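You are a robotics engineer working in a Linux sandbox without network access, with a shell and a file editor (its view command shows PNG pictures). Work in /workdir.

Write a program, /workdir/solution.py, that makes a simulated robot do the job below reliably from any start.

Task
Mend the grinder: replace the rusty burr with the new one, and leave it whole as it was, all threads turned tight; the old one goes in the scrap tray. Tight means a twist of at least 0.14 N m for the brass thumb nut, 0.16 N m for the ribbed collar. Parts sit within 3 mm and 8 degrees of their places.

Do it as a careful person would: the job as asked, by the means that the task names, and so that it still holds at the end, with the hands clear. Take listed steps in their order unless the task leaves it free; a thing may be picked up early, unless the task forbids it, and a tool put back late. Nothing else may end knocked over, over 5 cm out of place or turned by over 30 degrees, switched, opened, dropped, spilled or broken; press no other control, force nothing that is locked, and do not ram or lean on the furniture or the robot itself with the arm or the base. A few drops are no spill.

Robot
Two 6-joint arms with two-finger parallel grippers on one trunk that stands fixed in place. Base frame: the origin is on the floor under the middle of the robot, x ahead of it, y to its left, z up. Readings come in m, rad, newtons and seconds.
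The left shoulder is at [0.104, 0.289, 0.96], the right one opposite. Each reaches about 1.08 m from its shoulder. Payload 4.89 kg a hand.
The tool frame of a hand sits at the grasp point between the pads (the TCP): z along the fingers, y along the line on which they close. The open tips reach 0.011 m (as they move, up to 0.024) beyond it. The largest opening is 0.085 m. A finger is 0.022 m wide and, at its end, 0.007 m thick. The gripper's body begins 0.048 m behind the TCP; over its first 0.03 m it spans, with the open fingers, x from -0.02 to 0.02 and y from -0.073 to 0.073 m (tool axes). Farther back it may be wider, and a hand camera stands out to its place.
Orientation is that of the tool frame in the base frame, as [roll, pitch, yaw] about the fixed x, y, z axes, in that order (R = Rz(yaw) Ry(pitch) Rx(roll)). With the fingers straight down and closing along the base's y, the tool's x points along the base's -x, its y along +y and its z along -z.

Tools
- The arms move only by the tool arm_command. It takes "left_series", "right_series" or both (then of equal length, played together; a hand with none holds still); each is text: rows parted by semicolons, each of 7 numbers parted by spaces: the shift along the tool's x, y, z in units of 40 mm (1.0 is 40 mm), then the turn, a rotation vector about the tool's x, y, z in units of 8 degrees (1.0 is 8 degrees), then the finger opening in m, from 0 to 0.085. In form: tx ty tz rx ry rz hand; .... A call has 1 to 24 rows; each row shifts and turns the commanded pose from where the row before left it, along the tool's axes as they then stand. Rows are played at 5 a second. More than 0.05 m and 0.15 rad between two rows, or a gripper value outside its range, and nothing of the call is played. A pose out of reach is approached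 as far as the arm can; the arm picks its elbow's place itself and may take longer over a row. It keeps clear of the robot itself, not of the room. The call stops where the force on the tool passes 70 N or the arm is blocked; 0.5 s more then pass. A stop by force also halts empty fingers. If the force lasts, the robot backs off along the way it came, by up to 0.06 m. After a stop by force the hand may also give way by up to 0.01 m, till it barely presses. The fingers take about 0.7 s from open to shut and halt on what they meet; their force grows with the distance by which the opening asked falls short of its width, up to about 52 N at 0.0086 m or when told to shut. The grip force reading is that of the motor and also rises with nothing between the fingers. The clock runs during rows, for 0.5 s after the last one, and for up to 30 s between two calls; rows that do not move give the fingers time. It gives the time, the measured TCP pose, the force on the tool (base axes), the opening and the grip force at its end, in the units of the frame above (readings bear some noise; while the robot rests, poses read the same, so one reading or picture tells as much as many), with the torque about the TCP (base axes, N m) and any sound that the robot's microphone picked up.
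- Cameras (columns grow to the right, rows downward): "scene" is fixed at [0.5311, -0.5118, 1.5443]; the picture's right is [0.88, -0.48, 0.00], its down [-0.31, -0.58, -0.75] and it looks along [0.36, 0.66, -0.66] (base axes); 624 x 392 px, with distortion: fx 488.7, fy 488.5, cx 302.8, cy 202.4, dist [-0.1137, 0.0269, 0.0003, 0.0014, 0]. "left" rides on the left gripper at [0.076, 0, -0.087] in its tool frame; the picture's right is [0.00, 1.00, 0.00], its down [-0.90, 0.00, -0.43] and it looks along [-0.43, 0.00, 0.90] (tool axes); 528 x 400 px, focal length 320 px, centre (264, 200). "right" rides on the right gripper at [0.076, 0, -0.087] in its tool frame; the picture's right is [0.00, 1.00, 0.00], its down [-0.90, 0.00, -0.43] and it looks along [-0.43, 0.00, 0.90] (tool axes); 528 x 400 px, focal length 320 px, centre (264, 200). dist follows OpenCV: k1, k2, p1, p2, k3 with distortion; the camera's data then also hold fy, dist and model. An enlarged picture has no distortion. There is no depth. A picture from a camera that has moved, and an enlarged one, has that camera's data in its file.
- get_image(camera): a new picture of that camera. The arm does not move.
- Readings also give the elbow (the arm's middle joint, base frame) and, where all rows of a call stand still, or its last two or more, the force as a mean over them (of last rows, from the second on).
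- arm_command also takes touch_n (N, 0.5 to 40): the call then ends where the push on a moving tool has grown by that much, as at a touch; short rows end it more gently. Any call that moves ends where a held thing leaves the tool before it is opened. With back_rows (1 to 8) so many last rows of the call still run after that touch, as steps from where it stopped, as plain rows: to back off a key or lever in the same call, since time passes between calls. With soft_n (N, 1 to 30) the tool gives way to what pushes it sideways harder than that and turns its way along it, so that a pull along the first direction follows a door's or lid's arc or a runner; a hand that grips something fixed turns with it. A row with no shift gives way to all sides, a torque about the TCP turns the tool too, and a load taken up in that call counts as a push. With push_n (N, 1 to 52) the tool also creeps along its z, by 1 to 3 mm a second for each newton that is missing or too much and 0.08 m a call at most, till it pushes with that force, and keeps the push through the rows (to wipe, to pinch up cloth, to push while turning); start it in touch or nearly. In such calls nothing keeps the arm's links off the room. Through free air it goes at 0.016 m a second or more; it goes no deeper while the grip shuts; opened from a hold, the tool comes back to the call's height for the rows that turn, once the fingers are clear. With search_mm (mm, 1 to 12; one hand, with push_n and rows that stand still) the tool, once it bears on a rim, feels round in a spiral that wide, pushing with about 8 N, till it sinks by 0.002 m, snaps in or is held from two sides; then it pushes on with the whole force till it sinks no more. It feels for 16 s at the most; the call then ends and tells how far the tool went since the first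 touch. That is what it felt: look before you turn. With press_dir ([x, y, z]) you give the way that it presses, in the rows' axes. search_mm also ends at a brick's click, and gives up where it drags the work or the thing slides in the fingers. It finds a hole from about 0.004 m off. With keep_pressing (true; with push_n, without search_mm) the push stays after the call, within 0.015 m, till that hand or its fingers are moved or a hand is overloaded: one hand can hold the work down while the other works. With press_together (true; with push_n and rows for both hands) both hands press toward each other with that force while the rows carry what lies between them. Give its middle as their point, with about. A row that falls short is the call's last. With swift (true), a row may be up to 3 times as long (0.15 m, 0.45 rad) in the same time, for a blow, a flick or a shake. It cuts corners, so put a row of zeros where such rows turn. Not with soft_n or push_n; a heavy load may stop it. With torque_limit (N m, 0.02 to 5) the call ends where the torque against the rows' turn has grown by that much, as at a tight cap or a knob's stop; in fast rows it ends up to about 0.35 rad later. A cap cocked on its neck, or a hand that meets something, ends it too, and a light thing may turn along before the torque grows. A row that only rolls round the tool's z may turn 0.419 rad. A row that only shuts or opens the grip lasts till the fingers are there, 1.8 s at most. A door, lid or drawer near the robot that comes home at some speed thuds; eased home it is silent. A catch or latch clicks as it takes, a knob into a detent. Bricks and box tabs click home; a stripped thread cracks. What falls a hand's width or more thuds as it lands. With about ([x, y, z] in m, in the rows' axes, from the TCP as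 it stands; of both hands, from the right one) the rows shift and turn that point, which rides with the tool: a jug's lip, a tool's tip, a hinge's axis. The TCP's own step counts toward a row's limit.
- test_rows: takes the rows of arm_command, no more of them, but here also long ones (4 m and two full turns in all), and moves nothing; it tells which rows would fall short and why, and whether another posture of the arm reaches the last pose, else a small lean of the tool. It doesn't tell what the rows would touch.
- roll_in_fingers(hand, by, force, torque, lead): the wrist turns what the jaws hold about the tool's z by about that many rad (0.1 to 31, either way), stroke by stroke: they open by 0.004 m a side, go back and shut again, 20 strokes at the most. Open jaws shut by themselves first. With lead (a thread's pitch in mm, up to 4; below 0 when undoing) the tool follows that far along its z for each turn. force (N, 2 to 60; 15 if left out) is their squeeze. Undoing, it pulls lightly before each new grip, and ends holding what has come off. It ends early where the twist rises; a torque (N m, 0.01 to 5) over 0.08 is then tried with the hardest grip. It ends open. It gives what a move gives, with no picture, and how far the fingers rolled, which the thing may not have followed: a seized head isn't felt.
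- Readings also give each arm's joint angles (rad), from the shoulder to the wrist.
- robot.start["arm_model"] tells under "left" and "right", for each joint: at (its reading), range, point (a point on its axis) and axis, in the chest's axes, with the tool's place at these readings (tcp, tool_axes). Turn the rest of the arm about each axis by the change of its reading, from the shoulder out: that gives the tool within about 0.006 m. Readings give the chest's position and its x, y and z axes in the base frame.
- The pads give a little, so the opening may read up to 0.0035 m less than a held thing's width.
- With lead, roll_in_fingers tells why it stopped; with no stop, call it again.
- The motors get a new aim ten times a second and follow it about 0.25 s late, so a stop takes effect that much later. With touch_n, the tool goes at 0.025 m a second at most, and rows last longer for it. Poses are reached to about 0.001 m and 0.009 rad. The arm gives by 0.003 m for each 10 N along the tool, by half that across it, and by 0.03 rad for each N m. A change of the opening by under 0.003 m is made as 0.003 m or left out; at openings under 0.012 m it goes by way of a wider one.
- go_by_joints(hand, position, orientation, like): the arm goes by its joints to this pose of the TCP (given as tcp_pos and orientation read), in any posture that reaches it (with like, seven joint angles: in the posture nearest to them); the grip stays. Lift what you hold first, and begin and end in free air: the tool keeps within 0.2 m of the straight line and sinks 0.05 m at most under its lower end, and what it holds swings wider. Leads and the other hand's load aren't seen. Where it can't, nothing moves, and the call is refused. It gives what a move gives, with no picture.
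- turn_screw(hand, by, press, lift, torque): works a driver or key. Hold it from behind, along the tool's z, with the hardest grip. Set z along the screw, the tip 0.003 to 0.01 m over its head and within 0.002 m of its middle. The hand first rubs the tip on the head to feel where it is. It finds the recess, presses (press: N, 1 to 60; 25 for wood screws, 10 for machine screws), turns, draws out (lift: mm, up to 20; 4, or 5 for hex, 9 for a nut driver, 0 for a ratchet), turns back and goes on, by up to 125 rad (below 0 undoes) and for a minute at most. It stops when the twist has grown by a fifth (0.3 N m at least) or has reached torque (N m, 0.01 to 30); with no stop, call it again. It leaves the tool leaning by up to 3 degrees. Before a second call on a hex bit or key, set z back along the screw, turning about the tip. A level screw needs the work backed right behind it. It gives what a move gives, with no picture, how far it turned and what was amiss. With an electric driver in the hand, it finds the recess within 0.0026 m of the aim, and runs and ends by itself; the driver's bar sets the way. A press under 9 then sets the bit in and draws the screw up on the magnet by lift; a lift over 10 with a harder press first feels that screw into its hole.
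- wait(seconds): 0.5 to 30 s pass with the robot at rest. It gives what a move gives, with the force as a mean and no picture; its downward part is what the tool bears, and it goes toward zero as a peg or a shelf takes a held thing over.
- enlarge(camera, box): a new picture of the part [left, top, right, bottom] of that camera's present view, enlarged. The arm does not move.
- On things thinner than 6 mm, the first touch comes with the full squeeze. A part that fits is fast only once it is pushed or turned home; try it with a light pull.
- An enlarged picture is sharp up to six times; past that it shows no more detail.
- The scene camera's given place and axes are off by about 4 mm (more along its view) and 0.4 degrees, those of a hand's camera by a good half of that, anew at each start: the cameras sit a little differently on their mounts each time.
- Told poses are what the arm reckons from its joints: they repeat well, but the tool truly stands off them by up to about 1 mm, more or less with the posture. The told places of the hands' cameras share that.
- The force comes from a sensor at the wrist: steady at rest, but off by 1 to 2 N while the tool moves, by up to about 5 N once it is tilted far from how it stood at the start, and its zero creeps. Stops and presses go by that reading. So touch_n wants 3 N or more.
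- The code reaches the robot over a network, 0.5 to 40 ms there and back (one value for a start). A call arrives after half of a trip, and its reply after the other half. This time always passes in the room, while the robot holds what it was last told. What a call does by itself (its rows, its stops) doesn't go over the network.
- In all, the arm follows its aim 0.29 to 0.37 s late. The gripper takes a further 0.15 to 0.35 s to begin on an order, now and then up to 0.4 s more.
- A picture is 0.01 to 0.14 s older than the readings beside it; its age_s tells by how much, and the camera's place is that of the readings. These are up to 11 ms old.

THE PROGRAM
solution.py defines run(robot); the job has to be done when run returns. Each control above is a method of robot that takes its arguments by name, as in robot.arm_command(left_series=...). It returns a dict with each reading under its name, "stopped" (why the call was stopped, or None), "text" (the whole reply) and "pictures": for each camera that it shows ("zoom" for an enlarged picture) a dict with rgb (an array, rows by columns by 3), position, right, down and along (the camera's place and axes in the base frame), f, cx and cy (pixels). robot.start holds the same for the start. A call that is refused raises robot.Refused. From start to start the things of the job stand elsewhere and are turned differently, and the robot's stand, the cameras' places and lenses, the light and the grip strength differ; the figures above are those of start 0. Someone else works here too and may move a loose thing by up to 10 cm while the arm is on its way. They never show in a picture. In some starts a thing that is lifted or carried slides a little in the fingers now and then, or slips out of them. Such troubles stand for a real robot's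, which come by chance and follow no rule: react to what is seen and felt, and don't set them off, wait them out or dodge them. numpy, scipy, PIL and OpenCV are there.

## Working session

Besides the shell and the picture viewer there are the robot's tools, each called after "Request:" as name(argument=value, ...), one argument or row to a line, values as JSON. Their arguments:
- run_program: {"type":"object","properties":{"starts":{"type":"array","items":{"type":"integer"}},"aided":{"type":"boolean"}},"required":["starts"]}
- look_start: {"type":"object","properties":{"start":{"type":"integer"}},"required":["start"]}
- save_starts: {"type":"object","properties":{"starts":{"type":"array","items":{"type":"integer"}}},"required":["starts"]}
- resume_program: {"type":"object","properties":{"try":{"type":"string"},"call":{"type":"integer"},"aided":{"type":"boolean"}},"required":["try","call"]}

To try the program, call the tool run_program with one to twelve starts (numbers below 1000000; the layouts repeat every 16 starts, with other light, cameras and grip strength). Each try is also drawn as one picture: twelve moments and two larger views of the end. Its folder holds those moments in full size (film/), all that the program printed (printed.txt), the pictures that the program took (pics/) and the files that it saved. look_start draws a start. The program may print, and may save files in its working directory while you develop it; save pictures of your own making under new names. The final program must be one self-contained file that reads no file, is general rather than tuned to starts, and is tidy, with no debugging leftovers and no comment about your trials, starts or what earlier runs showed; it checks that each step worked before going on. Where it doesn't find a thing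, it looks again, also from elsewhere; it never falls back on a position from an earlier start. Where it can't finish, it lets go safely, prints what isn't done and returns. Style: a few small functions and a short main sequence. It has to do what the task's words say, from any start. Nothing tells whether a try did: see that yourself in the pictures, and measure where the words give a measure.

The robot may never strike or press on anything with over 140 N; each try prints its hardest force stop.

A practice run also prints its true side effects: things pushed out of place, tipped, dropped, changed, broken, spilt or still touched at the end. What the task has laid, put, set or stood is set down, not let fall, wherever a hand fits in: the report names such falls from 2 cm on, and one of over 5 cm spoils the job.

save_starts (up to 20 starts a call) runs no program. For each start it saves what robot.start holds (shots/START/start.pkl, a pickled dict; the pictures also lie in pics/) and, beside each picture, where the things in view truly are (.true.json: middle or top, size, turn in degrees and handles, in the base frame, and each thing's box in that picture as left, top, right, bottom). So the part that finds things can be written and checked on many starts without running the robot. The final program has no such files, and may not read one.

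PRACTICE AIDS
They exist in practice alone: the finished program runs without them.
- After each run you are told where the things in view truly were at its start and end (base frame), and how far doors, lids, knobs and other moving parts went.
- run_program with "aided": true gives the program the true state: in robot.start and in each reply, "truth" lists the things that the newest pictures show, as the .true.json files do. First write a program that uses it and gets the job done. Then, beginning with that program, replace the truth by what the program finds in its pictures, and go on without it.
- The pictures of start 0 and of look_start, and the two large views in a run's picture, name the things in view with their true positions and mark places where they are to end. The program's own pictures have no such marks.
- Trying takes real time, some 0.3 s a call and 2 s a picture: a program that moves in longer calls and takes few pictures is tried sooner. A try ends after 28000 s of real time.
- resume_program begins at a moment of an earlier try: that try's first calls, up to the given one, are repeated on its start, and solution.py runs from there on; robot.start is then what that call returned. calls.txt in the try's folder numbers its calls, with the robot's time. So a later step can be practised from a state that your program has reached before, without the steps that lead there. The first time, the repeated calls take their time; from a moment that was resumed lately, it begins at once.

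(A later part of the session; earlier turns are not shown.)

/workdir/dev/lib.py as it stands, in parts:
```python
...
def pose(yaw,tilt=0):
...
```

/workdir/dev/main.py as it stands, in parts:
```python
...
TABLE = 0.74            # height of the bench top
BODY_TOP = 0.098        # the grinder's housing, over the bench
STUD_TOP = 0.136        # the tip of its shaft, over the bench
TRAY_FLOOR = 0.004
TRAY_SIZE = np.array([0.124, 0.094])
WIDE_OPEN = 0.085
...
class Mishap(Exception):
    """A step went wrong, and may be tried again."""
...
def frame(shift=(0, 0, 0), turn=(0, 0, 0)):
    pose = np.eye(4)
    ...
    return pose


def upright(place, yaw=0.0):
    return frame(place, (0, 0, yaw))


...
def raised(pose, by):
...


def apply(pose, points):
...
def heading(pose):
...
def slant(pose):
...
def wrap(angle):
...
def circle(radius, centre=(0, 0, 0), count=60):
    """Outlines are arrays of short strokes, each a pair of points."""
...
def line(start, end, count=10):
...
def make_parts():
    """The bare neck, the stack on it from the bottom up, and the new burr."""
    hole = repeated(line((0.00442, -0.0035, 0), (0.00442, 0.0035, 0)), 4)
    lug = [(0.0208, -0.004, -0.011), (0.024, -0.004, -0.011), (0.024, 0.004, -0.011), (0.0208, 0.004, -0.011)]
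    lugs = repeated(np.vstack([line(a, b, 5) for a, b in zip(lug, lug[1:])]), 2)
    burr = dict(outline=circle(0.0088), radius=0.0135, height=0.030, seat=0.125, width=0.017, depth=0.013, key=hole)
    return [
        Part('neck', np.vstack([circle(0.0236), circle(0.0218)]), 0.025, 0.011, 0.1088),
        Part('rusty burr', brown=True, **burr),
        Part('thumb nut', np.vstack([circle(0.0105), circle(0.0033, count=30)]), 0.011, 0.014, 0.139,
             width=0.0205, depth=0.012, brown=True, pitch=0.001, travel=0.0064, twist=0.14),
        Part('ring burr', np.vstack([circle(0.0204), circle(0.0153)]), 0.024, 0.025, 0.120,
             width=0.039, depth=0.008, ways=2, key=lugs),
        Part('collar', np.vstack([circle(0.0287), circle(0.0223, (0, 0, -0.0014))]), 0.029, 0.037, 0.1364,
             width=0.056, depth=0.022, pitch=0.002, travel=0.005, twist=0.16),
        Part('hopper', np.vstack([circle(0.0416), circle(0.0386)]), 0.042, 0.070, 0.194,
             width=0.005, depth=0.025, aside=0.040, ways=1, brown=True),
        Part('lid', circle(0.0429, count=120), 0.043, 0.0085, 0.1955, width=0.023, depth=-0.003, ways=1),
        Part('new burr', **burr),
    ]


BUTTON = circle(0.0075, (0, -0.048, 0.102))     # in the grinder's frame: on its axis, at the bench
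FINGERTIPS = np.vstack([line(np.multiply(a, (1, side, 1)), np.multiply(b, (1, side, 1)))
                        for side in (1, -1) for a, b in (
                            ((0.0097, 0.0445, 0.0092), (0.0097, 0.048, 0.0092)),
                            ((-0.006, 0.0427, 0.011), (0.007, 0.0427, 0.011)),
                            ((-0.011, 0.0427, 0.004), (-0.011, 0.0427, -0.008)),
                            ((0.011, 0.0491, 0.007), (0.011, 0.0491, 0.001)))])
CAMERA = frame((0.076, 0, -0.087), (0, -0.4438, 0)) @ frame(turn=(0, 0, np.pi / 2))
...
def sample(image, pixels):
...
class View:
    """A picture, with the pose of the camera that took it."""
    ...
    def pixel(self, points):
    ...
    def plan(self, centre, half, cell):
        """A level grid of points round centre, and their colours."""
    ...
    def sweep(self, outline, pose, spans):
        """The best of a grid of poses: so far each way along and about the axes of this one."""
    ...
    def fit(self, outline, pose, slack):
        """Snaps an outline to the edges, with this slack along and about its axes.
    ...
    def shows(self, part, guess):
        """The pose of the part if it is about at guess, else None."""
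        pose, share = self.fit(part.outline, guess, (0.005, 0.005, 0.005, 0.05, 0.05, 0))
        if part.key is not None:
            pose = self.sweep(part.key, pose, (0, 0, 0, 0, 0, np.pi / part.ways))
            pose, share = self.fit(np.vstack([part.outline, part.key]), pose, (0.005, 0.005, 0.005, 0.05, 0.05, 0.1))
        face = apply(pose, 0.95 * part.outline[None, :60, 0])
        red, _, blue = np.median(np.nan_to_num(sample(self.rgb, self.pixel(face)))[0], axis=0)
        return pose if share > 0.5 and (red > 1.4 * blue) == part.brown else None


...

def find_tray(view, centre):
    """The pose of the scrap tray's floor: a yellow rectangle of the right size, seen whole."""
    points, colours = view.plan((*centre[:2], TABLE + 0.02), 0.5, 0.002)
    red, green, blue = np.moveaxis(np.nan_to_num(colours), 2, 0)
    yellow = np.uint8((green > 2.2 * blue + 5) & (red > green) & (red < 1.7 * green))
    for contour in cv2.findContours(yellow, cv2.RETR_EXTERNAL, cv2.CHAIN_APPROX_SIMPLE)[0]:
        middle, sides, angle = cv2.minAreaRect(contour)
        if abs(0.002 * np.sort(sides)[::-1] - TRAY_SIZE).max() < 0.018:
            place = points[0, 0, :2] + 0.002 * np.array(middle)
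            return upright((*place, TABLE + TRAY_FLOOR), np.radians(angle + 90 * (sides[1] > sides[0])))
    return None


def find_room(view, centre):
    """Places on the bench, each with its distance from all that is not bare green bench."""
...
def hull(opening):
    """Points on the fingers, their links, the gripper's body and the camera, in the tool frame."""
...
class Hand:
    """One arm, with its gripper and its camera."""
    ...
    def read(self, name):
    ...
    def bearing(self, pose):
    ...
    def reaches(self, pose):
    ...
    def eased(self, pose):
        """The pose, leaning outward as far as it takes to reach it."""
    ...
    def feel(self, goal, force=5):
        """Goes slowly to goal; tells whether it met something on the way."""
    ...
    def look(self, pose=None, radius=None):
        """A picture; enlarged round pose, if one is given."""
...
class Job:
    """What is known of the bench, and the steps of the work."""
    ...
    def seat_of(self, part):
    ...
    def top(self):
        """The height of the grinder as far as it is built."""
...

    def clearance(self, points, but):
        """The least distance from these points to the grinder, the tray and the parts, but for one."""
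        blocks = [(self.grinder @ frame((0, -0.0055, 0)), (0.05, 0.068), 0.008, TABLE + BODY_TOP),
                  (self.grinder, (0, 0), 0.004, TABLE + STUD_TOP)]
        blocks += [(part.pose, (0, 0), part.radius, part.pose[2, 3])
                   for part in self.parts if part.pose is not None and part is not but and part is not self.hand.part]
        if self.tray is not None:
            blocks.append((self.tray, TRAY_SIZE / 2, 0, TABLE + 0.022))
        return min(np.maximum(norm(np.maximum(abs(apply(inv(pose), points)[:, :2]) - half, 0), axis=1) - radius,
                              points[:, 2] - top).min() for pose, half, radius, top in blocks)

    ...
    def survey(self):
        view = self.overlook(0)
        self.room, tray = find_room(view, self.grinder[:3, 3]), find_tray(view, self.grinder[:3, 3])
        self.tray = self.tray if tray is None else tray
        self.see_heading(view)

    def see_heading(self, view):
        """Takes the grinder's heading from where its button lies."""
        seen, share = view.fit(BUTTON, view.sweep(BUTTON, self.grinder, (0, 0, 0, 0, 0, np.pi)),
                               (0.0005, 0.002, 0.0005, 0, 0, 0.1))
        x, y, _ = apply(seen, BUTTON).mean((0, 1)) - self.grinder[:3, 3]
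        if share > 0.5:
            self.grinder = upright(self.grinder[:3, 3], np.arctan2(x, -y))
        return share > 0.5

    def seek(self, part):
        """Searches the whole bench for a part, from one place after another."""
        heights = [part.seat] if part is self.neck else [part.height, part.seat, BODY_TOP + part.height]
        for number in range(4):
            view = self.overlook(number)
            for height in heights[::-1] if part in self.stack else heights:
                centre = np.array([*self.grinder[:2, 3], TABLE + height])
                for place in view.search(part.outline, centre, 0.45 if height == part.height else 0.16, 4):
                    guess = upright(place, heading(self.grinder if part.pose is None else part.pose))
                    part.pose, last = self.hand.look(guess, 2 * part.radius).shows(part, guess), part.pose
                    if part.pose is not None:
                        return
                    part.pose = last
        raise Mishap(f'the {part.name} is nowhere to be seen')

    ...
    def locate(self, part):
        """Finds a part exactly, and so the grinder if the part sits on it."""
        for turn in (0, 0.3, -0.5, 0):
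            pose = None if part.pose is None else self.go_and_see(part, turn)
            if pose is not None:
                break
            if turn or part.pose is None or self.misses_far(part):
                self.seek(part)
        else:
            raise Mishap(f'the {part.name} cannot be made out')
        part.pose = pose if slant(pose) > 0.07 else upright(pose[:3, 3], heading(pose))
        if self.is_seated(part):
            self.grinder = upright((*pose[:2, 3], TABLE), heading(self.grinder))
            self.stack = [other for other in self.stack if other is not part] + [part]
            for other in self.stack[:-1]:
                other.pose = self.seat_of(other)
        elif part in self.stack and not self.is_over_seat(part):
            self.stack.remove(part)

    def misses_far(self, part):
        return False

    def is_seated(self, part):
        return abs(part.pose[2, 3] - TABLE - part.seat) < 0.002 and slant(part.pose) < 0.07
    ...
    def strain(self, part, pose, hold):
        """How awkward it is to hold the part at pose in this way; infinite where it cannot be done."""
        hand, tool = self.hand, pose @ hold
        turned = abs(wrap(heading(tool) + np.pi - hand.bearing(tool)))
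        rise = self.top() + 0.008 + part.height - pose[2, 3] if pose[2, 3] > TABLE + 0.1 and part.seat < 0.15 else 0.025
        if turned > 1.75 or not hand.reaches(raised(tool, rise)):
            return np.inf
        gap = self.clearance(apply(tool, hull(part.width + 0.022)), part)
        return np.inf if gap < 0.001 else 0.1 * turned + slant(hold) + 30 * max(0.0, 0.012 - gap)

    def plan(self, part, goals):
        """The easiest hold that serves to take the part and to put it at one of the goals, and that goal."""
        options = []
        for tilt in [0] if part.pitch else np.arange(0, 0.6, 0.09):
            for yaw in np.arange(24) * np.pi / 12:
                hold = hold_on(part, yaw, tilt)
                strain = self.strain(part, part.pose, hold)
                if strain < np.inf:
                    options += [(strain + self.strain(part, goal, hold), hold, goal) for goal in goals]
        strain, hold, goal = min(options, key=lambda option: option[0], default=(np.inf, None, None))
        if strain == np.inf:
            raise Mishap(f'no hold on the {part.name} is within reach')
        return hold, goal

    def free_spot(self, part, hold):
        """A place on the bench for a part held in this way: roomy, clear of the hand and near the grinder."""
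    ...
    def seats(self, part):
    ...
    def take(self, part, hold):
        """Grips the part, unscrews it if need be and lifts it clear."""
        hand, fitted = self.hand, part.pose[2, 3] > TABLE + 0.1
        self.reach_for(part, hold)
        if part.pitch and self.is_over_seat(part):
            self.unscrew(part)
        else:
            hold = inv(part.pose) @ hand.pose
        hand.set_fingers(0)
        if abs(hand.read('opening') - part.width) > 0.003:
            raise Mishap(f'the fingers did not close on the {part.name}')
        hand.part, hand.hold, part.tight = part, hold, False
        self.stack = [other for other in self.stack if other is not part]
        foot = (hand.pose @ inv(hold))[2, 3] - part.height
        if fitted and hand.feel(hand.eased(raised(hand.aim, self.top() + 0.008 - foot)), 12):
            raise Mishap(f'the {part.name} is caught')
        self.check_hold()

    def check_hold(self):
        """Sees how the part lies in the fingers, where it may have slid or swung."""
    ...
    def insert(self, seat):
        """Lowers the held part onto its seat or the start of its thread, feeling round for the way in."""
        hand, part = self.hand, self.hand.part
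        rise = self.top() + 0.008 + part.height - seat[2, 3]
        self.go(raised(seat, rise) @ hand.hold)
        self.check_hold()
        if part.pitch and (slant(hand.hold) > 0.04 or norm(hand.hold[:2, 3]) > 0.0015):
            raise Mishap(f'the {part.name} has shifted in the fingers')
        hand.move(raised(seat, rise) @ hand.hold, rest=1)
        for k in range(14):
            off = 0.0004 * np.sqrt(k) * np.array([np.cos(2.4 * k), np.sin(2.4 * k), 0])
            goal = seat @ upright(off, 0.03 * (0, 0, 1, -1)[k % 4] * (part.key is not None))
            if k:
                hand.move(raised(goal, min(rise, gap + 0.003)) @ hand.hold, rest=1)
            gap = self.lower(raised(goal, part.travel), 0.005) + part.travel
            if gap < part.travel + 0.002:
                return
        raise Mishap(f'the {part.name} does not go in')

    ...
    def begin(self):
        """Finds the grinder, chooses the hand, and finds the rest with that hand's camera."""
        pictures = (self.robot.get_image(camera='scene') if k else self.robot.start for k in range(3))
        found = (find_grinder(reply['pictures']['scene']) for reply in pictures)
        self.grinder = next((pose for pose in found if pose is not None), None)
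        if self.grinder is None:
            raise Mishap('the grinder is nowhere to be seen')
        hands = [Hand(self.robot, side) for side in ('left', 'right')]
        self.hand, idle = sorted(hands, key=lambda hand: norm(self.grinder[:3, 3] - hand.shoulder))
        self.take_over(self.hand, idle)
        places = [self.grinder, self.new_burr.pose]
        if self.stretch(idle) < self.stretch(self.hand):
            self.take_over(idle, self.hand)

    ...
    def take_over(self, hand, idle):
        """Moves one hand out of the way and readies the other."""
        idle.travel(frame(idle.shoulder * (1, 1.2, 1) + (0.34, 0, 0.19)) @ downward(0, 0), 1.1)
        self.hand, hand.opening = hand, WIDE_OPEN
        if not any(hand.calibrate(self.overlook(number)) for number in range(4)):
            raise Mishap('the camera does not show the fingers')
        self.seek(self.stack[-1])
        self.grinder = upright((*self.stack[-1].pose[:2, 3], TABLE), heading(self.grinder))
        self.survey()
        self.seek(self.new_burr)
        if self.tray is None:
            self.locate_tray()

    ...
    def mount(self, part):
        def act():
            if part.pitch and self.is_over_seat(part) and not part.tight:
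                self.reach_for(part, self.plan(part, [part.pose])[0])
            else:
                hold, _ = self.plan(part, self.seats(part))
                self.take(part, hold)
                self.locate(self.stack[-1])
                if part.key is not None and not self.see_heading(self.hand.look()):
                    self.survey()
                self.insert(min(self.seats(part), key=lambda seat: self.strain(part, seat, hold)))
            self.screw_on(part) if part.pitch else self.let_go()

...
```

View /workdir/dev/o.png

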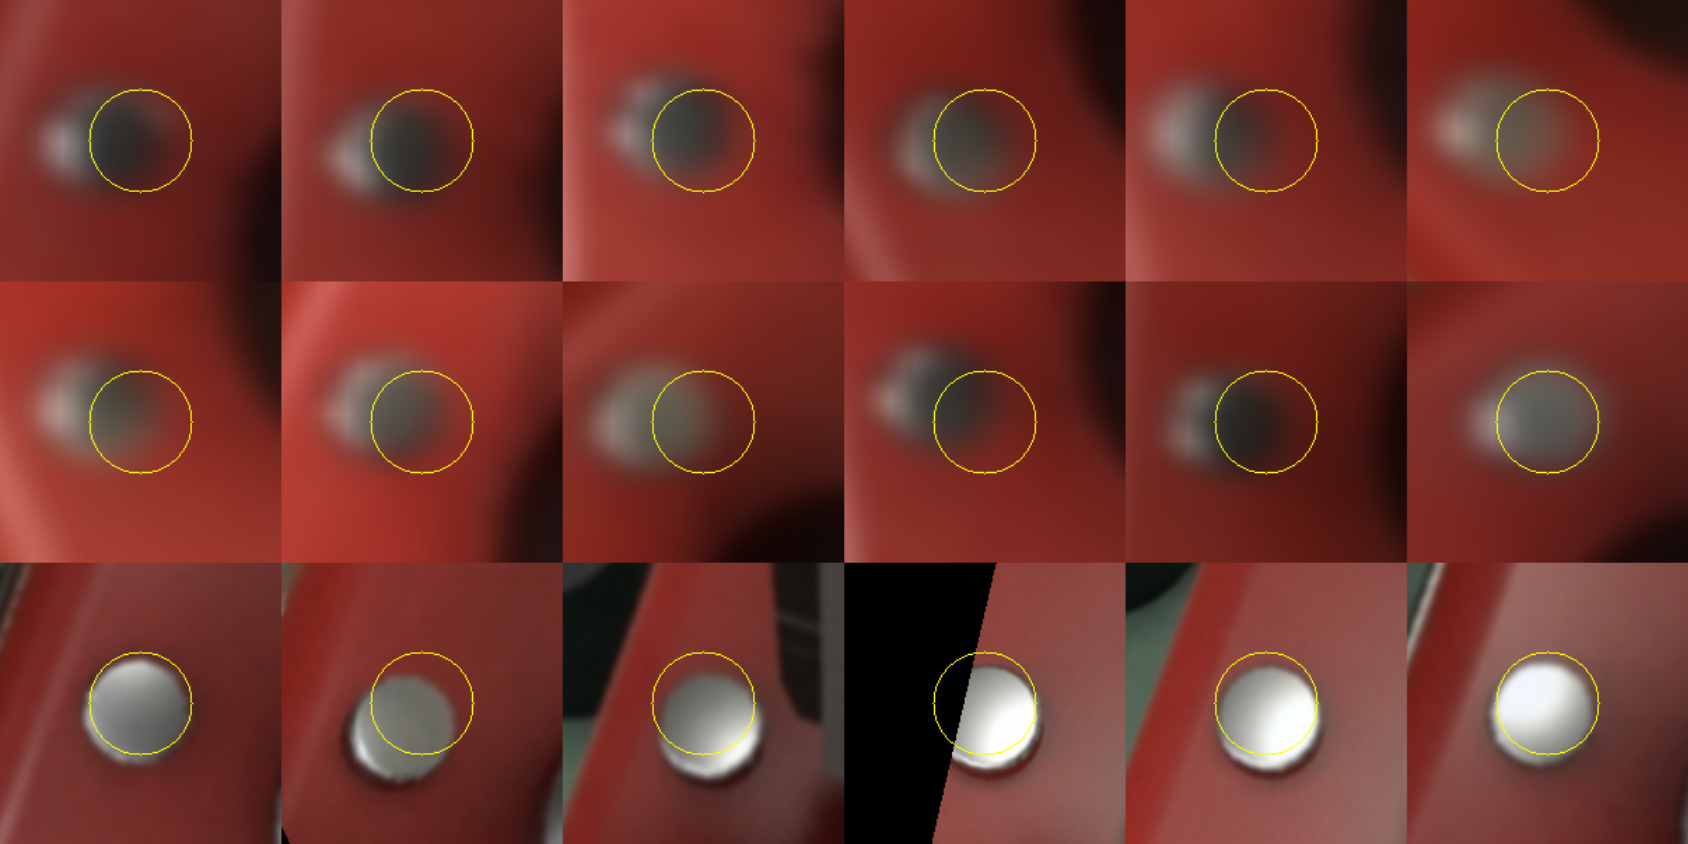

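```bash
cd /workdir; python3 - <<'E'
s=open('dev/main.py').read()
a=s.index("    def see_heading(self, view):"); b=s.index("    def seek(self, part):")
s=s[:a]+s[b:]
s=s.replace("        self.see_heading(view)\n","        self.grinder = find_heading(view, self.grinder)\n")
s=s.replace("""                if part.key is not None and not self.see_heading(self.hand.look()):
                    self.survey()
""","""                if part.key is not None:
                    self.grinder = find_heading(self.hand.look(), self.grinder)
""")
s=s.replace("BUTTON = circle(0.0075, (0, -0.048, 0.102))     # in the grinder's frame: on its axis, at the bench","BUTTON = (0, -0.048, BODY_TOP)      # in the grinder's frame, which lies on its axis, at the bench")
s=s.replace('''def find_tray(view, centre):''','''def find_heading(view, grinder):
    """The grinder's pose, turned to fit the straight edges of its red housing and the place of its button."""
    def redness(colours):
        return (colours[..., 0] - colours[..., 1]) / (colours[..., 0] + colours[..., 1] + 30)

    _, colours = view.plan(grinder[:3, 3] + (0, 0, BODY_TOP), 0.11, 0.001)
    down, right = np.nan_to_num(np.gradient(cv2.GaussianBlur(redness(colours), (0, 0), 2.0)))
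    slope = (right + 1j * down)[np.hypot(right, down) > 0.02]
    yaws = np.radians(np.arange(0, 90, 0.2))
    votes = np.exp(30 * (np.cos(4 * (np.angle(slope) - yaws[:, None])) - 1)) @ abs(slope) ** 2

    def button(pose):
        disc, ring = (np.nan_to_num(redness(sample(view.rgb, view.pixel(apply(pose, circle(radius, BUTTON)))))).mean()
                      for radius in (0.003, 0.013))
        return ring - disc + 0.05 * np.cos(heading(pose) - heading(grinder))

    return max((upright(grinder[:3, 3], yaws[votes.argmax()] + k * np.pi / 2) for k in range(4)), key=button)


def find_tray(view, centre):''')
open('dev/main.py','w').write(s)
E
cat > dev/t5.py <<'E'
import sys; sys.path.insert(0,'dev')
from main import *
import pickle, time, json, glob
np.set_printoptions(precision=1,suppress=True,linewidth=170)
def T(l):
    P=np.eye(4); P[:3,:3]=l['R']; P[:3,3]=l['p']; return P
for s in (0,1,2,3,4,6,7,9,10,12,13,14):
    d=pickle.load(open(f'runs/014_start{s}/data.pkl','rb')); l=d['log'][0]; P=T(l)
    tr={t['name']:t for t in d['start']['truth']}
    v=View(l['pic'],P@CAMERA)
    seen=v.sweep(FINGERTIPS,P,(0.005,0.005,0.006,0,0,0)); seen,q=v.fit(FINGERTIPS,seen,(.005,.005,.005,0,0,.004)); mount=inv(seen)@v.camera; v.camera=P@mount
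    G=upright((*tr['hopper lid']['centre'][:2],TABLE),-np.pi/2); t=time.time()
    g=find_heading(v,G); print(s,'%.1f'%np.degrees(wrap(heading(g)-np.radians(tr['hopper lid']['yaw']))),round(time.time()-t,2),end=' ')
    points, colours = v.plan((*G[:2,3], TABLE + 0.02), 0.5, 0.002)
    red, green, blue = np.moveaxis(np.nan_to_num(colours), 2, 0)
    yellow = np.uint8((green > 2.2 * blue + 5) & (red > green) & (red < 1.7 * green))
    print([np.sort(cv2.minAreaRect(c)[1])*2 for c in cv2.findContours(yellow, cv2.RETR_EXTERNAL, cv2.CHAIN_APPROX_SIMPLE)[0] if cv2.contourArea(c)>200])
def load(f):
    j={k:np.array(v) for k,v in json.load(open('runs/'+f+'.json')).items()}; j['rgb']=cv2.imread('runs/'+f+'.png')[:,:,::-1]
    C=np.eye(4); C[:3,:3]=np.c_[j['right'],j['down'],j['along']]; C[:3,3]=j['position']-np.array([-0.4,0.5,0.5])*1e-3
    return View(j,C@frame(np.array([-0.27,-0.27,-2.42])*1e-3))
G=upright((0.896,0.1964,TABLE),np.radians(-70))
for f in ('005_start0/pics/002_left','006_start0/pics/048_left','008_start0/pics/085_left','008_start0/pics/100_left','011_start0/pics/189_left','011_start0/pics/192_left','011_start0/pics/203_left','011_start0/pics/215_left','013_start0/pics/299_left','011_start0/pics/226_left'):
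    print(f,np.degrees(heading(find_heading(load(f),G))))
E
python3 dev/t5.py
```

```text
0 0.2 0.05 [array([ 99. , 137.2]), array([37.4, 63. ])]
1 0.2 0.07 [array([111.4, 127.4]), array([38.9, 65.4])]
2 0.0 0.05 [array([112., 130.]), array([42.2, 61.4])]
3 -0.2 0.05 [array([ 18., 160.]), array([114., 128.]), array([42. , 60.8])]
4 -0.4 0.05 [array([106.4, 131.4]), array([37.2, 50.3])]
6 0.2 0.06 [array([108., 130.]), array([40., 63.])]
7 -0.8 0.04 [array([104.6, 132.9]), array([37.7, 64.1])]
9 0.0 0.04 [array([110.4, 137.2]), array([42.6, 63.9])]
10 0.2 0.06 [array([110., 118.]), array([43.6, 63.2])]
12 -0.6 0.06 [array([101.9, 139.4]), array([40.5, 63.3])]
13 0.6 0.05 [array([ 99.3, 130.3]), array([36.5, 60.7])]
14 0.6 0.07 [array([106., 130.]), array([38., 62.])]
005_start0/pics/002_left -69.60000000000001
006_start0/pics/048_left -69.40000000000002
008_start0/pics/085_left -69.40000000000002
008_start0/pics/100_left -69.60000000000001
011_start0/pics/189_left -69.60000000000001
011_start0/pics/192_left -69.60000000000001
011_start0/pics/203_left -69.40000000000002
011_start0/pics/215_left -69.60000000000001
013_start0/pics/299_left -69.40000000000002
011_start0/pics/226_left -69.60000000000001
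```

```bash
cd /workdir; sed -i 's/^TRAY_SIZE = np.array(\[0.124, 0.094\])/TRAY_SIZE = np.array([0.130, 0.104])/' dev/main.py; cat > dev/t6.py <<'E'
import sys; sys.path.insert(0,'dev')
from main import *
import pickle, time, json, glob, types
np.set_printoptions(precision=3,suppress=True,linewidth=170)
def T(l):
    P=np.eye(4); P[:3,:3]=l['R']; P[:3,3]=l['p']; return P
ims=[]
def desc(h,pose,hold):
    t=pose@hold; return '(%d/%d)'%(np.degrees(wrap(heading(t)+np.pi-h.bearing(t))),np.degrees(slant(hold)))
for s in (0,1,2,3,4,6,7,9,10,12,13,14):
    d=pickle.load(open(f'runs/014_start{s}/data.pkl','rb')); l=d['log'][0]; P=T(l)
    tr={t['name']:t for t in d['start']['truth']}
    v=View(l['pic'],P@CAMERA); t0=time.time()
    job=Job(types.SimpleNamespace(start=d['start'])); h=job.hand=Hand(job.robot,d['hand'])
    job.grinder=upright((*tr['hopper lid']['centre'][:2],TABLE),np.radians(tr['hopper lid']['yaw']))
    for p in job.stack: p.pose=job.seat_of(p)
    job.new_burr.pose=upright((*tr['new burr']['centre'][:2],TABLE+.03),np.radians(tr['new burr']['yaw']))
    job.room=find_room(v,job.grinder[:3,3]); job.tray=find_tray(v,job.grinder[:3,3])
    _,im=v.plan(job.grinder[:3,3],0.4,0.002); im=np.nan_to_num(im)[:,:,::-1].astype(np.uint8).copy()
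    px=lambda p:tuple(int(k) for k in (p[:2]-job.grinder[:2,3])/0.002+200)
    old,*others=job.stack[1:]; out=[]
    try:
        for p in others[::-1]:
            hold,_=job.plan(p,[p.pose]); spot=job.free_spot(p,hold); out.append(p.name[:4]+desc(h,p.pose,hold)+desc(h,spot,hold)); p.pose=spot; job.stack.remove(p)
            cv2.circle(im,px(spot[:3,3]),int(p.radius/0.002),(0,255,255),1); cv2.line(im,px(spot[:3,3]),px(apply(spot@hold,CAMERA[:3,3])),(255,255,0))
        hold,g=job.plan(old,[raised(job.tray, old.height) @ upright((0, 0, 0), k * np.pi / 4) for k in range(8)]); out.append('old'+desc(h,old.pose,hold)+desc(h,g,hold)); old.pose=g; job.stack.remove(old)
        for p in [job.new_burr]+others:
            hold,g=job.plan(p,job.seats(p)); out.append(p.name[:4]+desc(h,p.pose,hold)+desc(h,g,hold)); p.pose=g; job.stack.append(p)
    except Mishap as e: out.append(str(e).upper())
    print(s,' '.join(out),round(time.time()-t0,1))
    cv2.putText(im,str(s),(3,14),0,0.5,(0,255,255)); ims.append(im)
cv2.imwrite('dev/o.png',np.vstack([np.hstack(ims[i:i+4]) for i in range(0,12,4)]))
E
python3 dev/t6.py
```

```text
0 lid(4/0)(9/0) hopp(2/0)(-3/0) NO HOLD ON THE COLLAR IS WITHIN REACH 0.3
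1 lid(2/0)(5/0) hopp(0/0)(13/0) NO HOLD ON THE COLLAR IS WITHIN REACH 0.2
2 lid(-3/0)(6/0) hopp(-6/0)(-16/0) NO HOLD ON THE COLLAR IS WITHIN REACH 0.2
3 lid(-6/0)(4/0) hopp(5/0)(-6/0) NO HOLD ON THE COLLAR IS WITHIN REACH 0.2
4 lid(5/5)(8/5) hopp(18/0)(29/0) NO HOLD ON THE COLLAR IS WITHIN REACH 0.2
6 lid(-1/0)(-7/0) hopp(-5/0)(6/0) NO HOLD ON THE COLLAR IS WITHIN REACH 0.3
7 lid(5/0)(1/0) hopp(2/0)(12/0) NO HOLD ON THE COLLAR IS WITHIN REACH 0.3
9 lid(-1/0)(17/0) hopp(-3/0)(-10/0) NO HOLD ON THE COLLAR IS WITHIN REACH 0.3
10 lid(4/0)(17/0) hopp(1/0)(-5/0) NO HOLD ON THE COLLAR IS WITHIN REACH 0.3
12 lid(6/0)(19/0) hopp(3/0)(-2/0) NO HOLD ON THE COLLAR IS WITHIN REACH 0.3
13 lid(-3/0)(6/0) hopp(-6/0)(-14/0) NO HOLD ON THE COLLAR IS WITHIN REACH 0.3
14 lid(7/0)(3/0) hopp(4/0)(18/0) NO HOLD ON THE COLLAR IS WITHIN REACH 0.2
```

View /workdir/dev/o.png

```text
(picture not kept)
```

```bash
cd /workdir; python3 - <<'E'
s=open('dev/main.py').read()
old=s[s.index("        hand, tool = self.hand, pose @ hold\n"):s.index("    def plan(self, part, goals):")]
new='''        hand, tool, on_axis = self.hand, pose @ hold, self.is_on_axis(pose)
        turned = abs(wrap(heading(tool) + np.pi - hand.bearing(tool)))
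        if turned > 1.75 or not hand.reaches(raised(tool, self.rise(part, pose) if on_axis else 0.025)):
            return np.inf
        gap = 1.0 if on_axis else self.clearance(apply(tool, hull(part.width + 0.022)), part)
        return np.inf if gap < 0.001 else 0.1 * turned + slant(hold) + 30 * max(0.0, 0.012 - gap)

'''
s=s.replace(old,new)
s=s.replace('''    def clearance(self, points, but):''','''    def rise(self, part, pose):
        """How far a part has to go up from pose to be clear of the grinder."""
        below = [other.seat for other in self.stack if other is not part]
        return max(0.01, TABLE + max(STUD_TOP, *below) + 0.008 + part.height - pose[2, 3])

    def is_on_axis(self, pose):
        return norm((pose - self.grinder)[:2, 3]) < 0.02 and pose[2, 3] > TABLE + BODY_TOP

    def clearance(self, points, but):''')
s=s.replace('''        hand, fitted = self.hand, part.pose[2, 3] > TABLE + 0.1
''','''        hand, fitted = self.hand, self.is_on_axis(part.pose)
''')
s=s.replace('''        foot = (hand.pose @ inv(hold))[2, 3] - part.height
        if fitted and hand.feel(hand.eased(raised(hand.aim, self.top() + 0.008 - foot)), 12):
            raise Mishap(f'the {part.name} is caught')
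        self.check_hold()
''','''        if fitted and hand.feel(hand.eased(raised(hand.aim, self.rise(part, hand.pose @ inv(hold)))), 12):
            raise Mishap(f'the {part.name} is caught')
''')
s=s.replace("        rise = self.top() + 0.008 + part.height - seat[2, 3]\n","        rise = self.rise(part, seat)\n")
s=s.replace("        places = [self.grinder, self.new_burr.pose]\n","")
s=s.replace("""            if turn or part.pose is None or self.misses_far(part):
                self.seek(part)
""","""            if turn != 0.3:
                self.seek(part)
""").replace("""    def misses_far(self, part):
        return False

""","")
s=s.replace("""        self.grinder = upright((*self.stack[-1].pose[:2, 3], TABLE), heading(self.grinder))
        self.survey()
""","""        self.grinder = upright((*self.stack[-1].pose[:2, 3], TABLE), heading(self.grinder))
        self.survey()
        for part in self.stack:
            part.pose = self.seat_of(part)
""")
open('dev/main.py','w').write(s)
E
python3 dev/t6.py
```

```text
0 lid(4/0)(9/0) hopp(2/0)(-3/0) coll(4/0)(19/0) ring(4/0)(3/0) thum(4/0)(25/0) old(5/5)(-1/5) new (-12/0)(19/0) thum(10/0)(-10/0) ring(3/0)(4/0) coll(4/0)(-10/0) hopp(-3/0)(2/0) lid(9/0)(4/0) 0.8
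1 lid(2/0)(5/0) hopp(0/0)(13/0) coll(2/0)(25/0) ring(2/0)(-3/0) thum(2/0)(14/0) old(2/0)(-12/0) new (2/0)(17/0) thum(0/0)(-12/0) ring(-3/0)(2/0) coll(10/0)(-12/0) hopp(13/0)(0/0) lid(5/0)(2/0) 0.7
2 lid(-3/0)(6/0) hopp(-6/0)(-16/0) coll(-3/0)(12/0) ring(-3/0)(14/0) thum(-3/0)(2/0) old(-18/0)(1/0) new (0/10)(-33/10) thum(2/0)(-3/0) ring(14/0)(-3/0) coll(12/0)(-3/0) hopp(-1/0)(8/0) lid(6/0)(-3/0) 0.6
3 lid(-6/0)(4/0) hopp(5/0)(-6/0) coll(-6/0)(-20/0) ring(-6/0)(6/0) thum(-6/0)(6/0) old(8/5)(-6/5) new (-27/0)(23/0) thum(6/0)(-6/0) ring(6/0)(-6/0) coll(-5/0)(8/0) hopp(-6/0)(5/0) lid(4/0)(-6/0) 0.5
4 lid(5/5)(8/5) hopp(18/0)(29/0) coll(5/0)(24/0) ring(5/0)(16/0) thum(5/0)(1/0) old(-9/15)(1/15) new (6/0)(20/0) thum(1/0)(5/0) ring(1/0)(-9/0) coll(9/0)(-9/0) hopp(29/0)(18/0) lid(8/5)(5/5) 0.6
6 lid(-1/0)(-7/0) hopp(-5/0)(6/0) coll(-1/0)(13/0) ring(-1/0)(22/0) thum(-1/0)(-12/0) old(-16/0)(0/0) new (-30/0)(28/0) thum(-12/0)(-1/0) ring(7/0)(-16/0) coll(13/0)(-1/0) hopp(6/0)(-5/0) lid(-7/0)(-1/0) 0.6
7 lid(5/0)(1/0) hopp(2/0)(12/0) coll(5/0)(15/0) ring(5/0)(-4/0) thum(5/0)(16/0) old(5/0)(2/0) new (29/0)(20/0) thum(1/0)(-9/0) ring(-4/0)(5/0) coll(0/0)(-9/0) hopp(12/0)(2/0) lid(1/0)(5/0) 0.7
9 lid(-1/0)(17/0) hopp(-3/0)(-10/0) coll(-1/0)(12/0) ring(-1/0)(-12/0) thum(-1/0)(23/0) old(-1/25)(10/25) new (8/0)(-1/0) thum(23/0)(-1/0) ring(-12/0)(-1/0) coll(12/0)(-1/0) hopp(-10/0)(-3/0) lid(2/0)(-16/0) 0.7
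10 lid(4/0)(17/0) hopp(1/0)(-5/0) coll(4/0)(-8/0) ring(4/0)(18/0) thum(4/0)(-8/0) old(4/10)(6/10) new (-34/10)(-10/10) thum(-8/0)(4/0) ring(3/0)(-10/0) coll(-8/0)(4/0) hopp(-5/0)(1/0) lid(17/0)(4/0) 0.5
12 lid(6/0)(19/0) hopp(3/0)(-2/0) coll(6/0)(13/0) ring(6/0)(-3/0) thum(6/0)(-3/0) old(-8/0)(12/0) new (3/0)(-23/0) thum(-3/0)(6/0) ring(-3/0)(6/0) coll(13/0)(6/0) hopp(-2/0)(3/0) lid(4/0)(-8/0) 0.7
13 lid(-3/0)(6/0) hopp(-6/0)(-14/0) coll(-3/0)(-14/0) ring(-3/0)(10/0) thum(-3/0)(-7/0) old(11/0)(-3/0) new (-3/0)(41/0) thum(-7/0)(-3/0) ring(10/0)(-3/0) coll(0/0)(11/0) hopp(0/0)(8/0) lid(6/0)(-3/0) 0.6
14 lid(7/0)(3/0) hopp(4/0)(18/0) coll(7/0)(12/0) ring(7/0)(29/0) thum(7/0)(19/0) old(-8/5)(-3/5) new (34/0)(-22/0) thum(4/0)(-7/0) ring(14/0)(-7/0) coll(-2/0)(-7/0) hopp(3/0)(-10/0) lid(3/0)(7/0) 0.7
```

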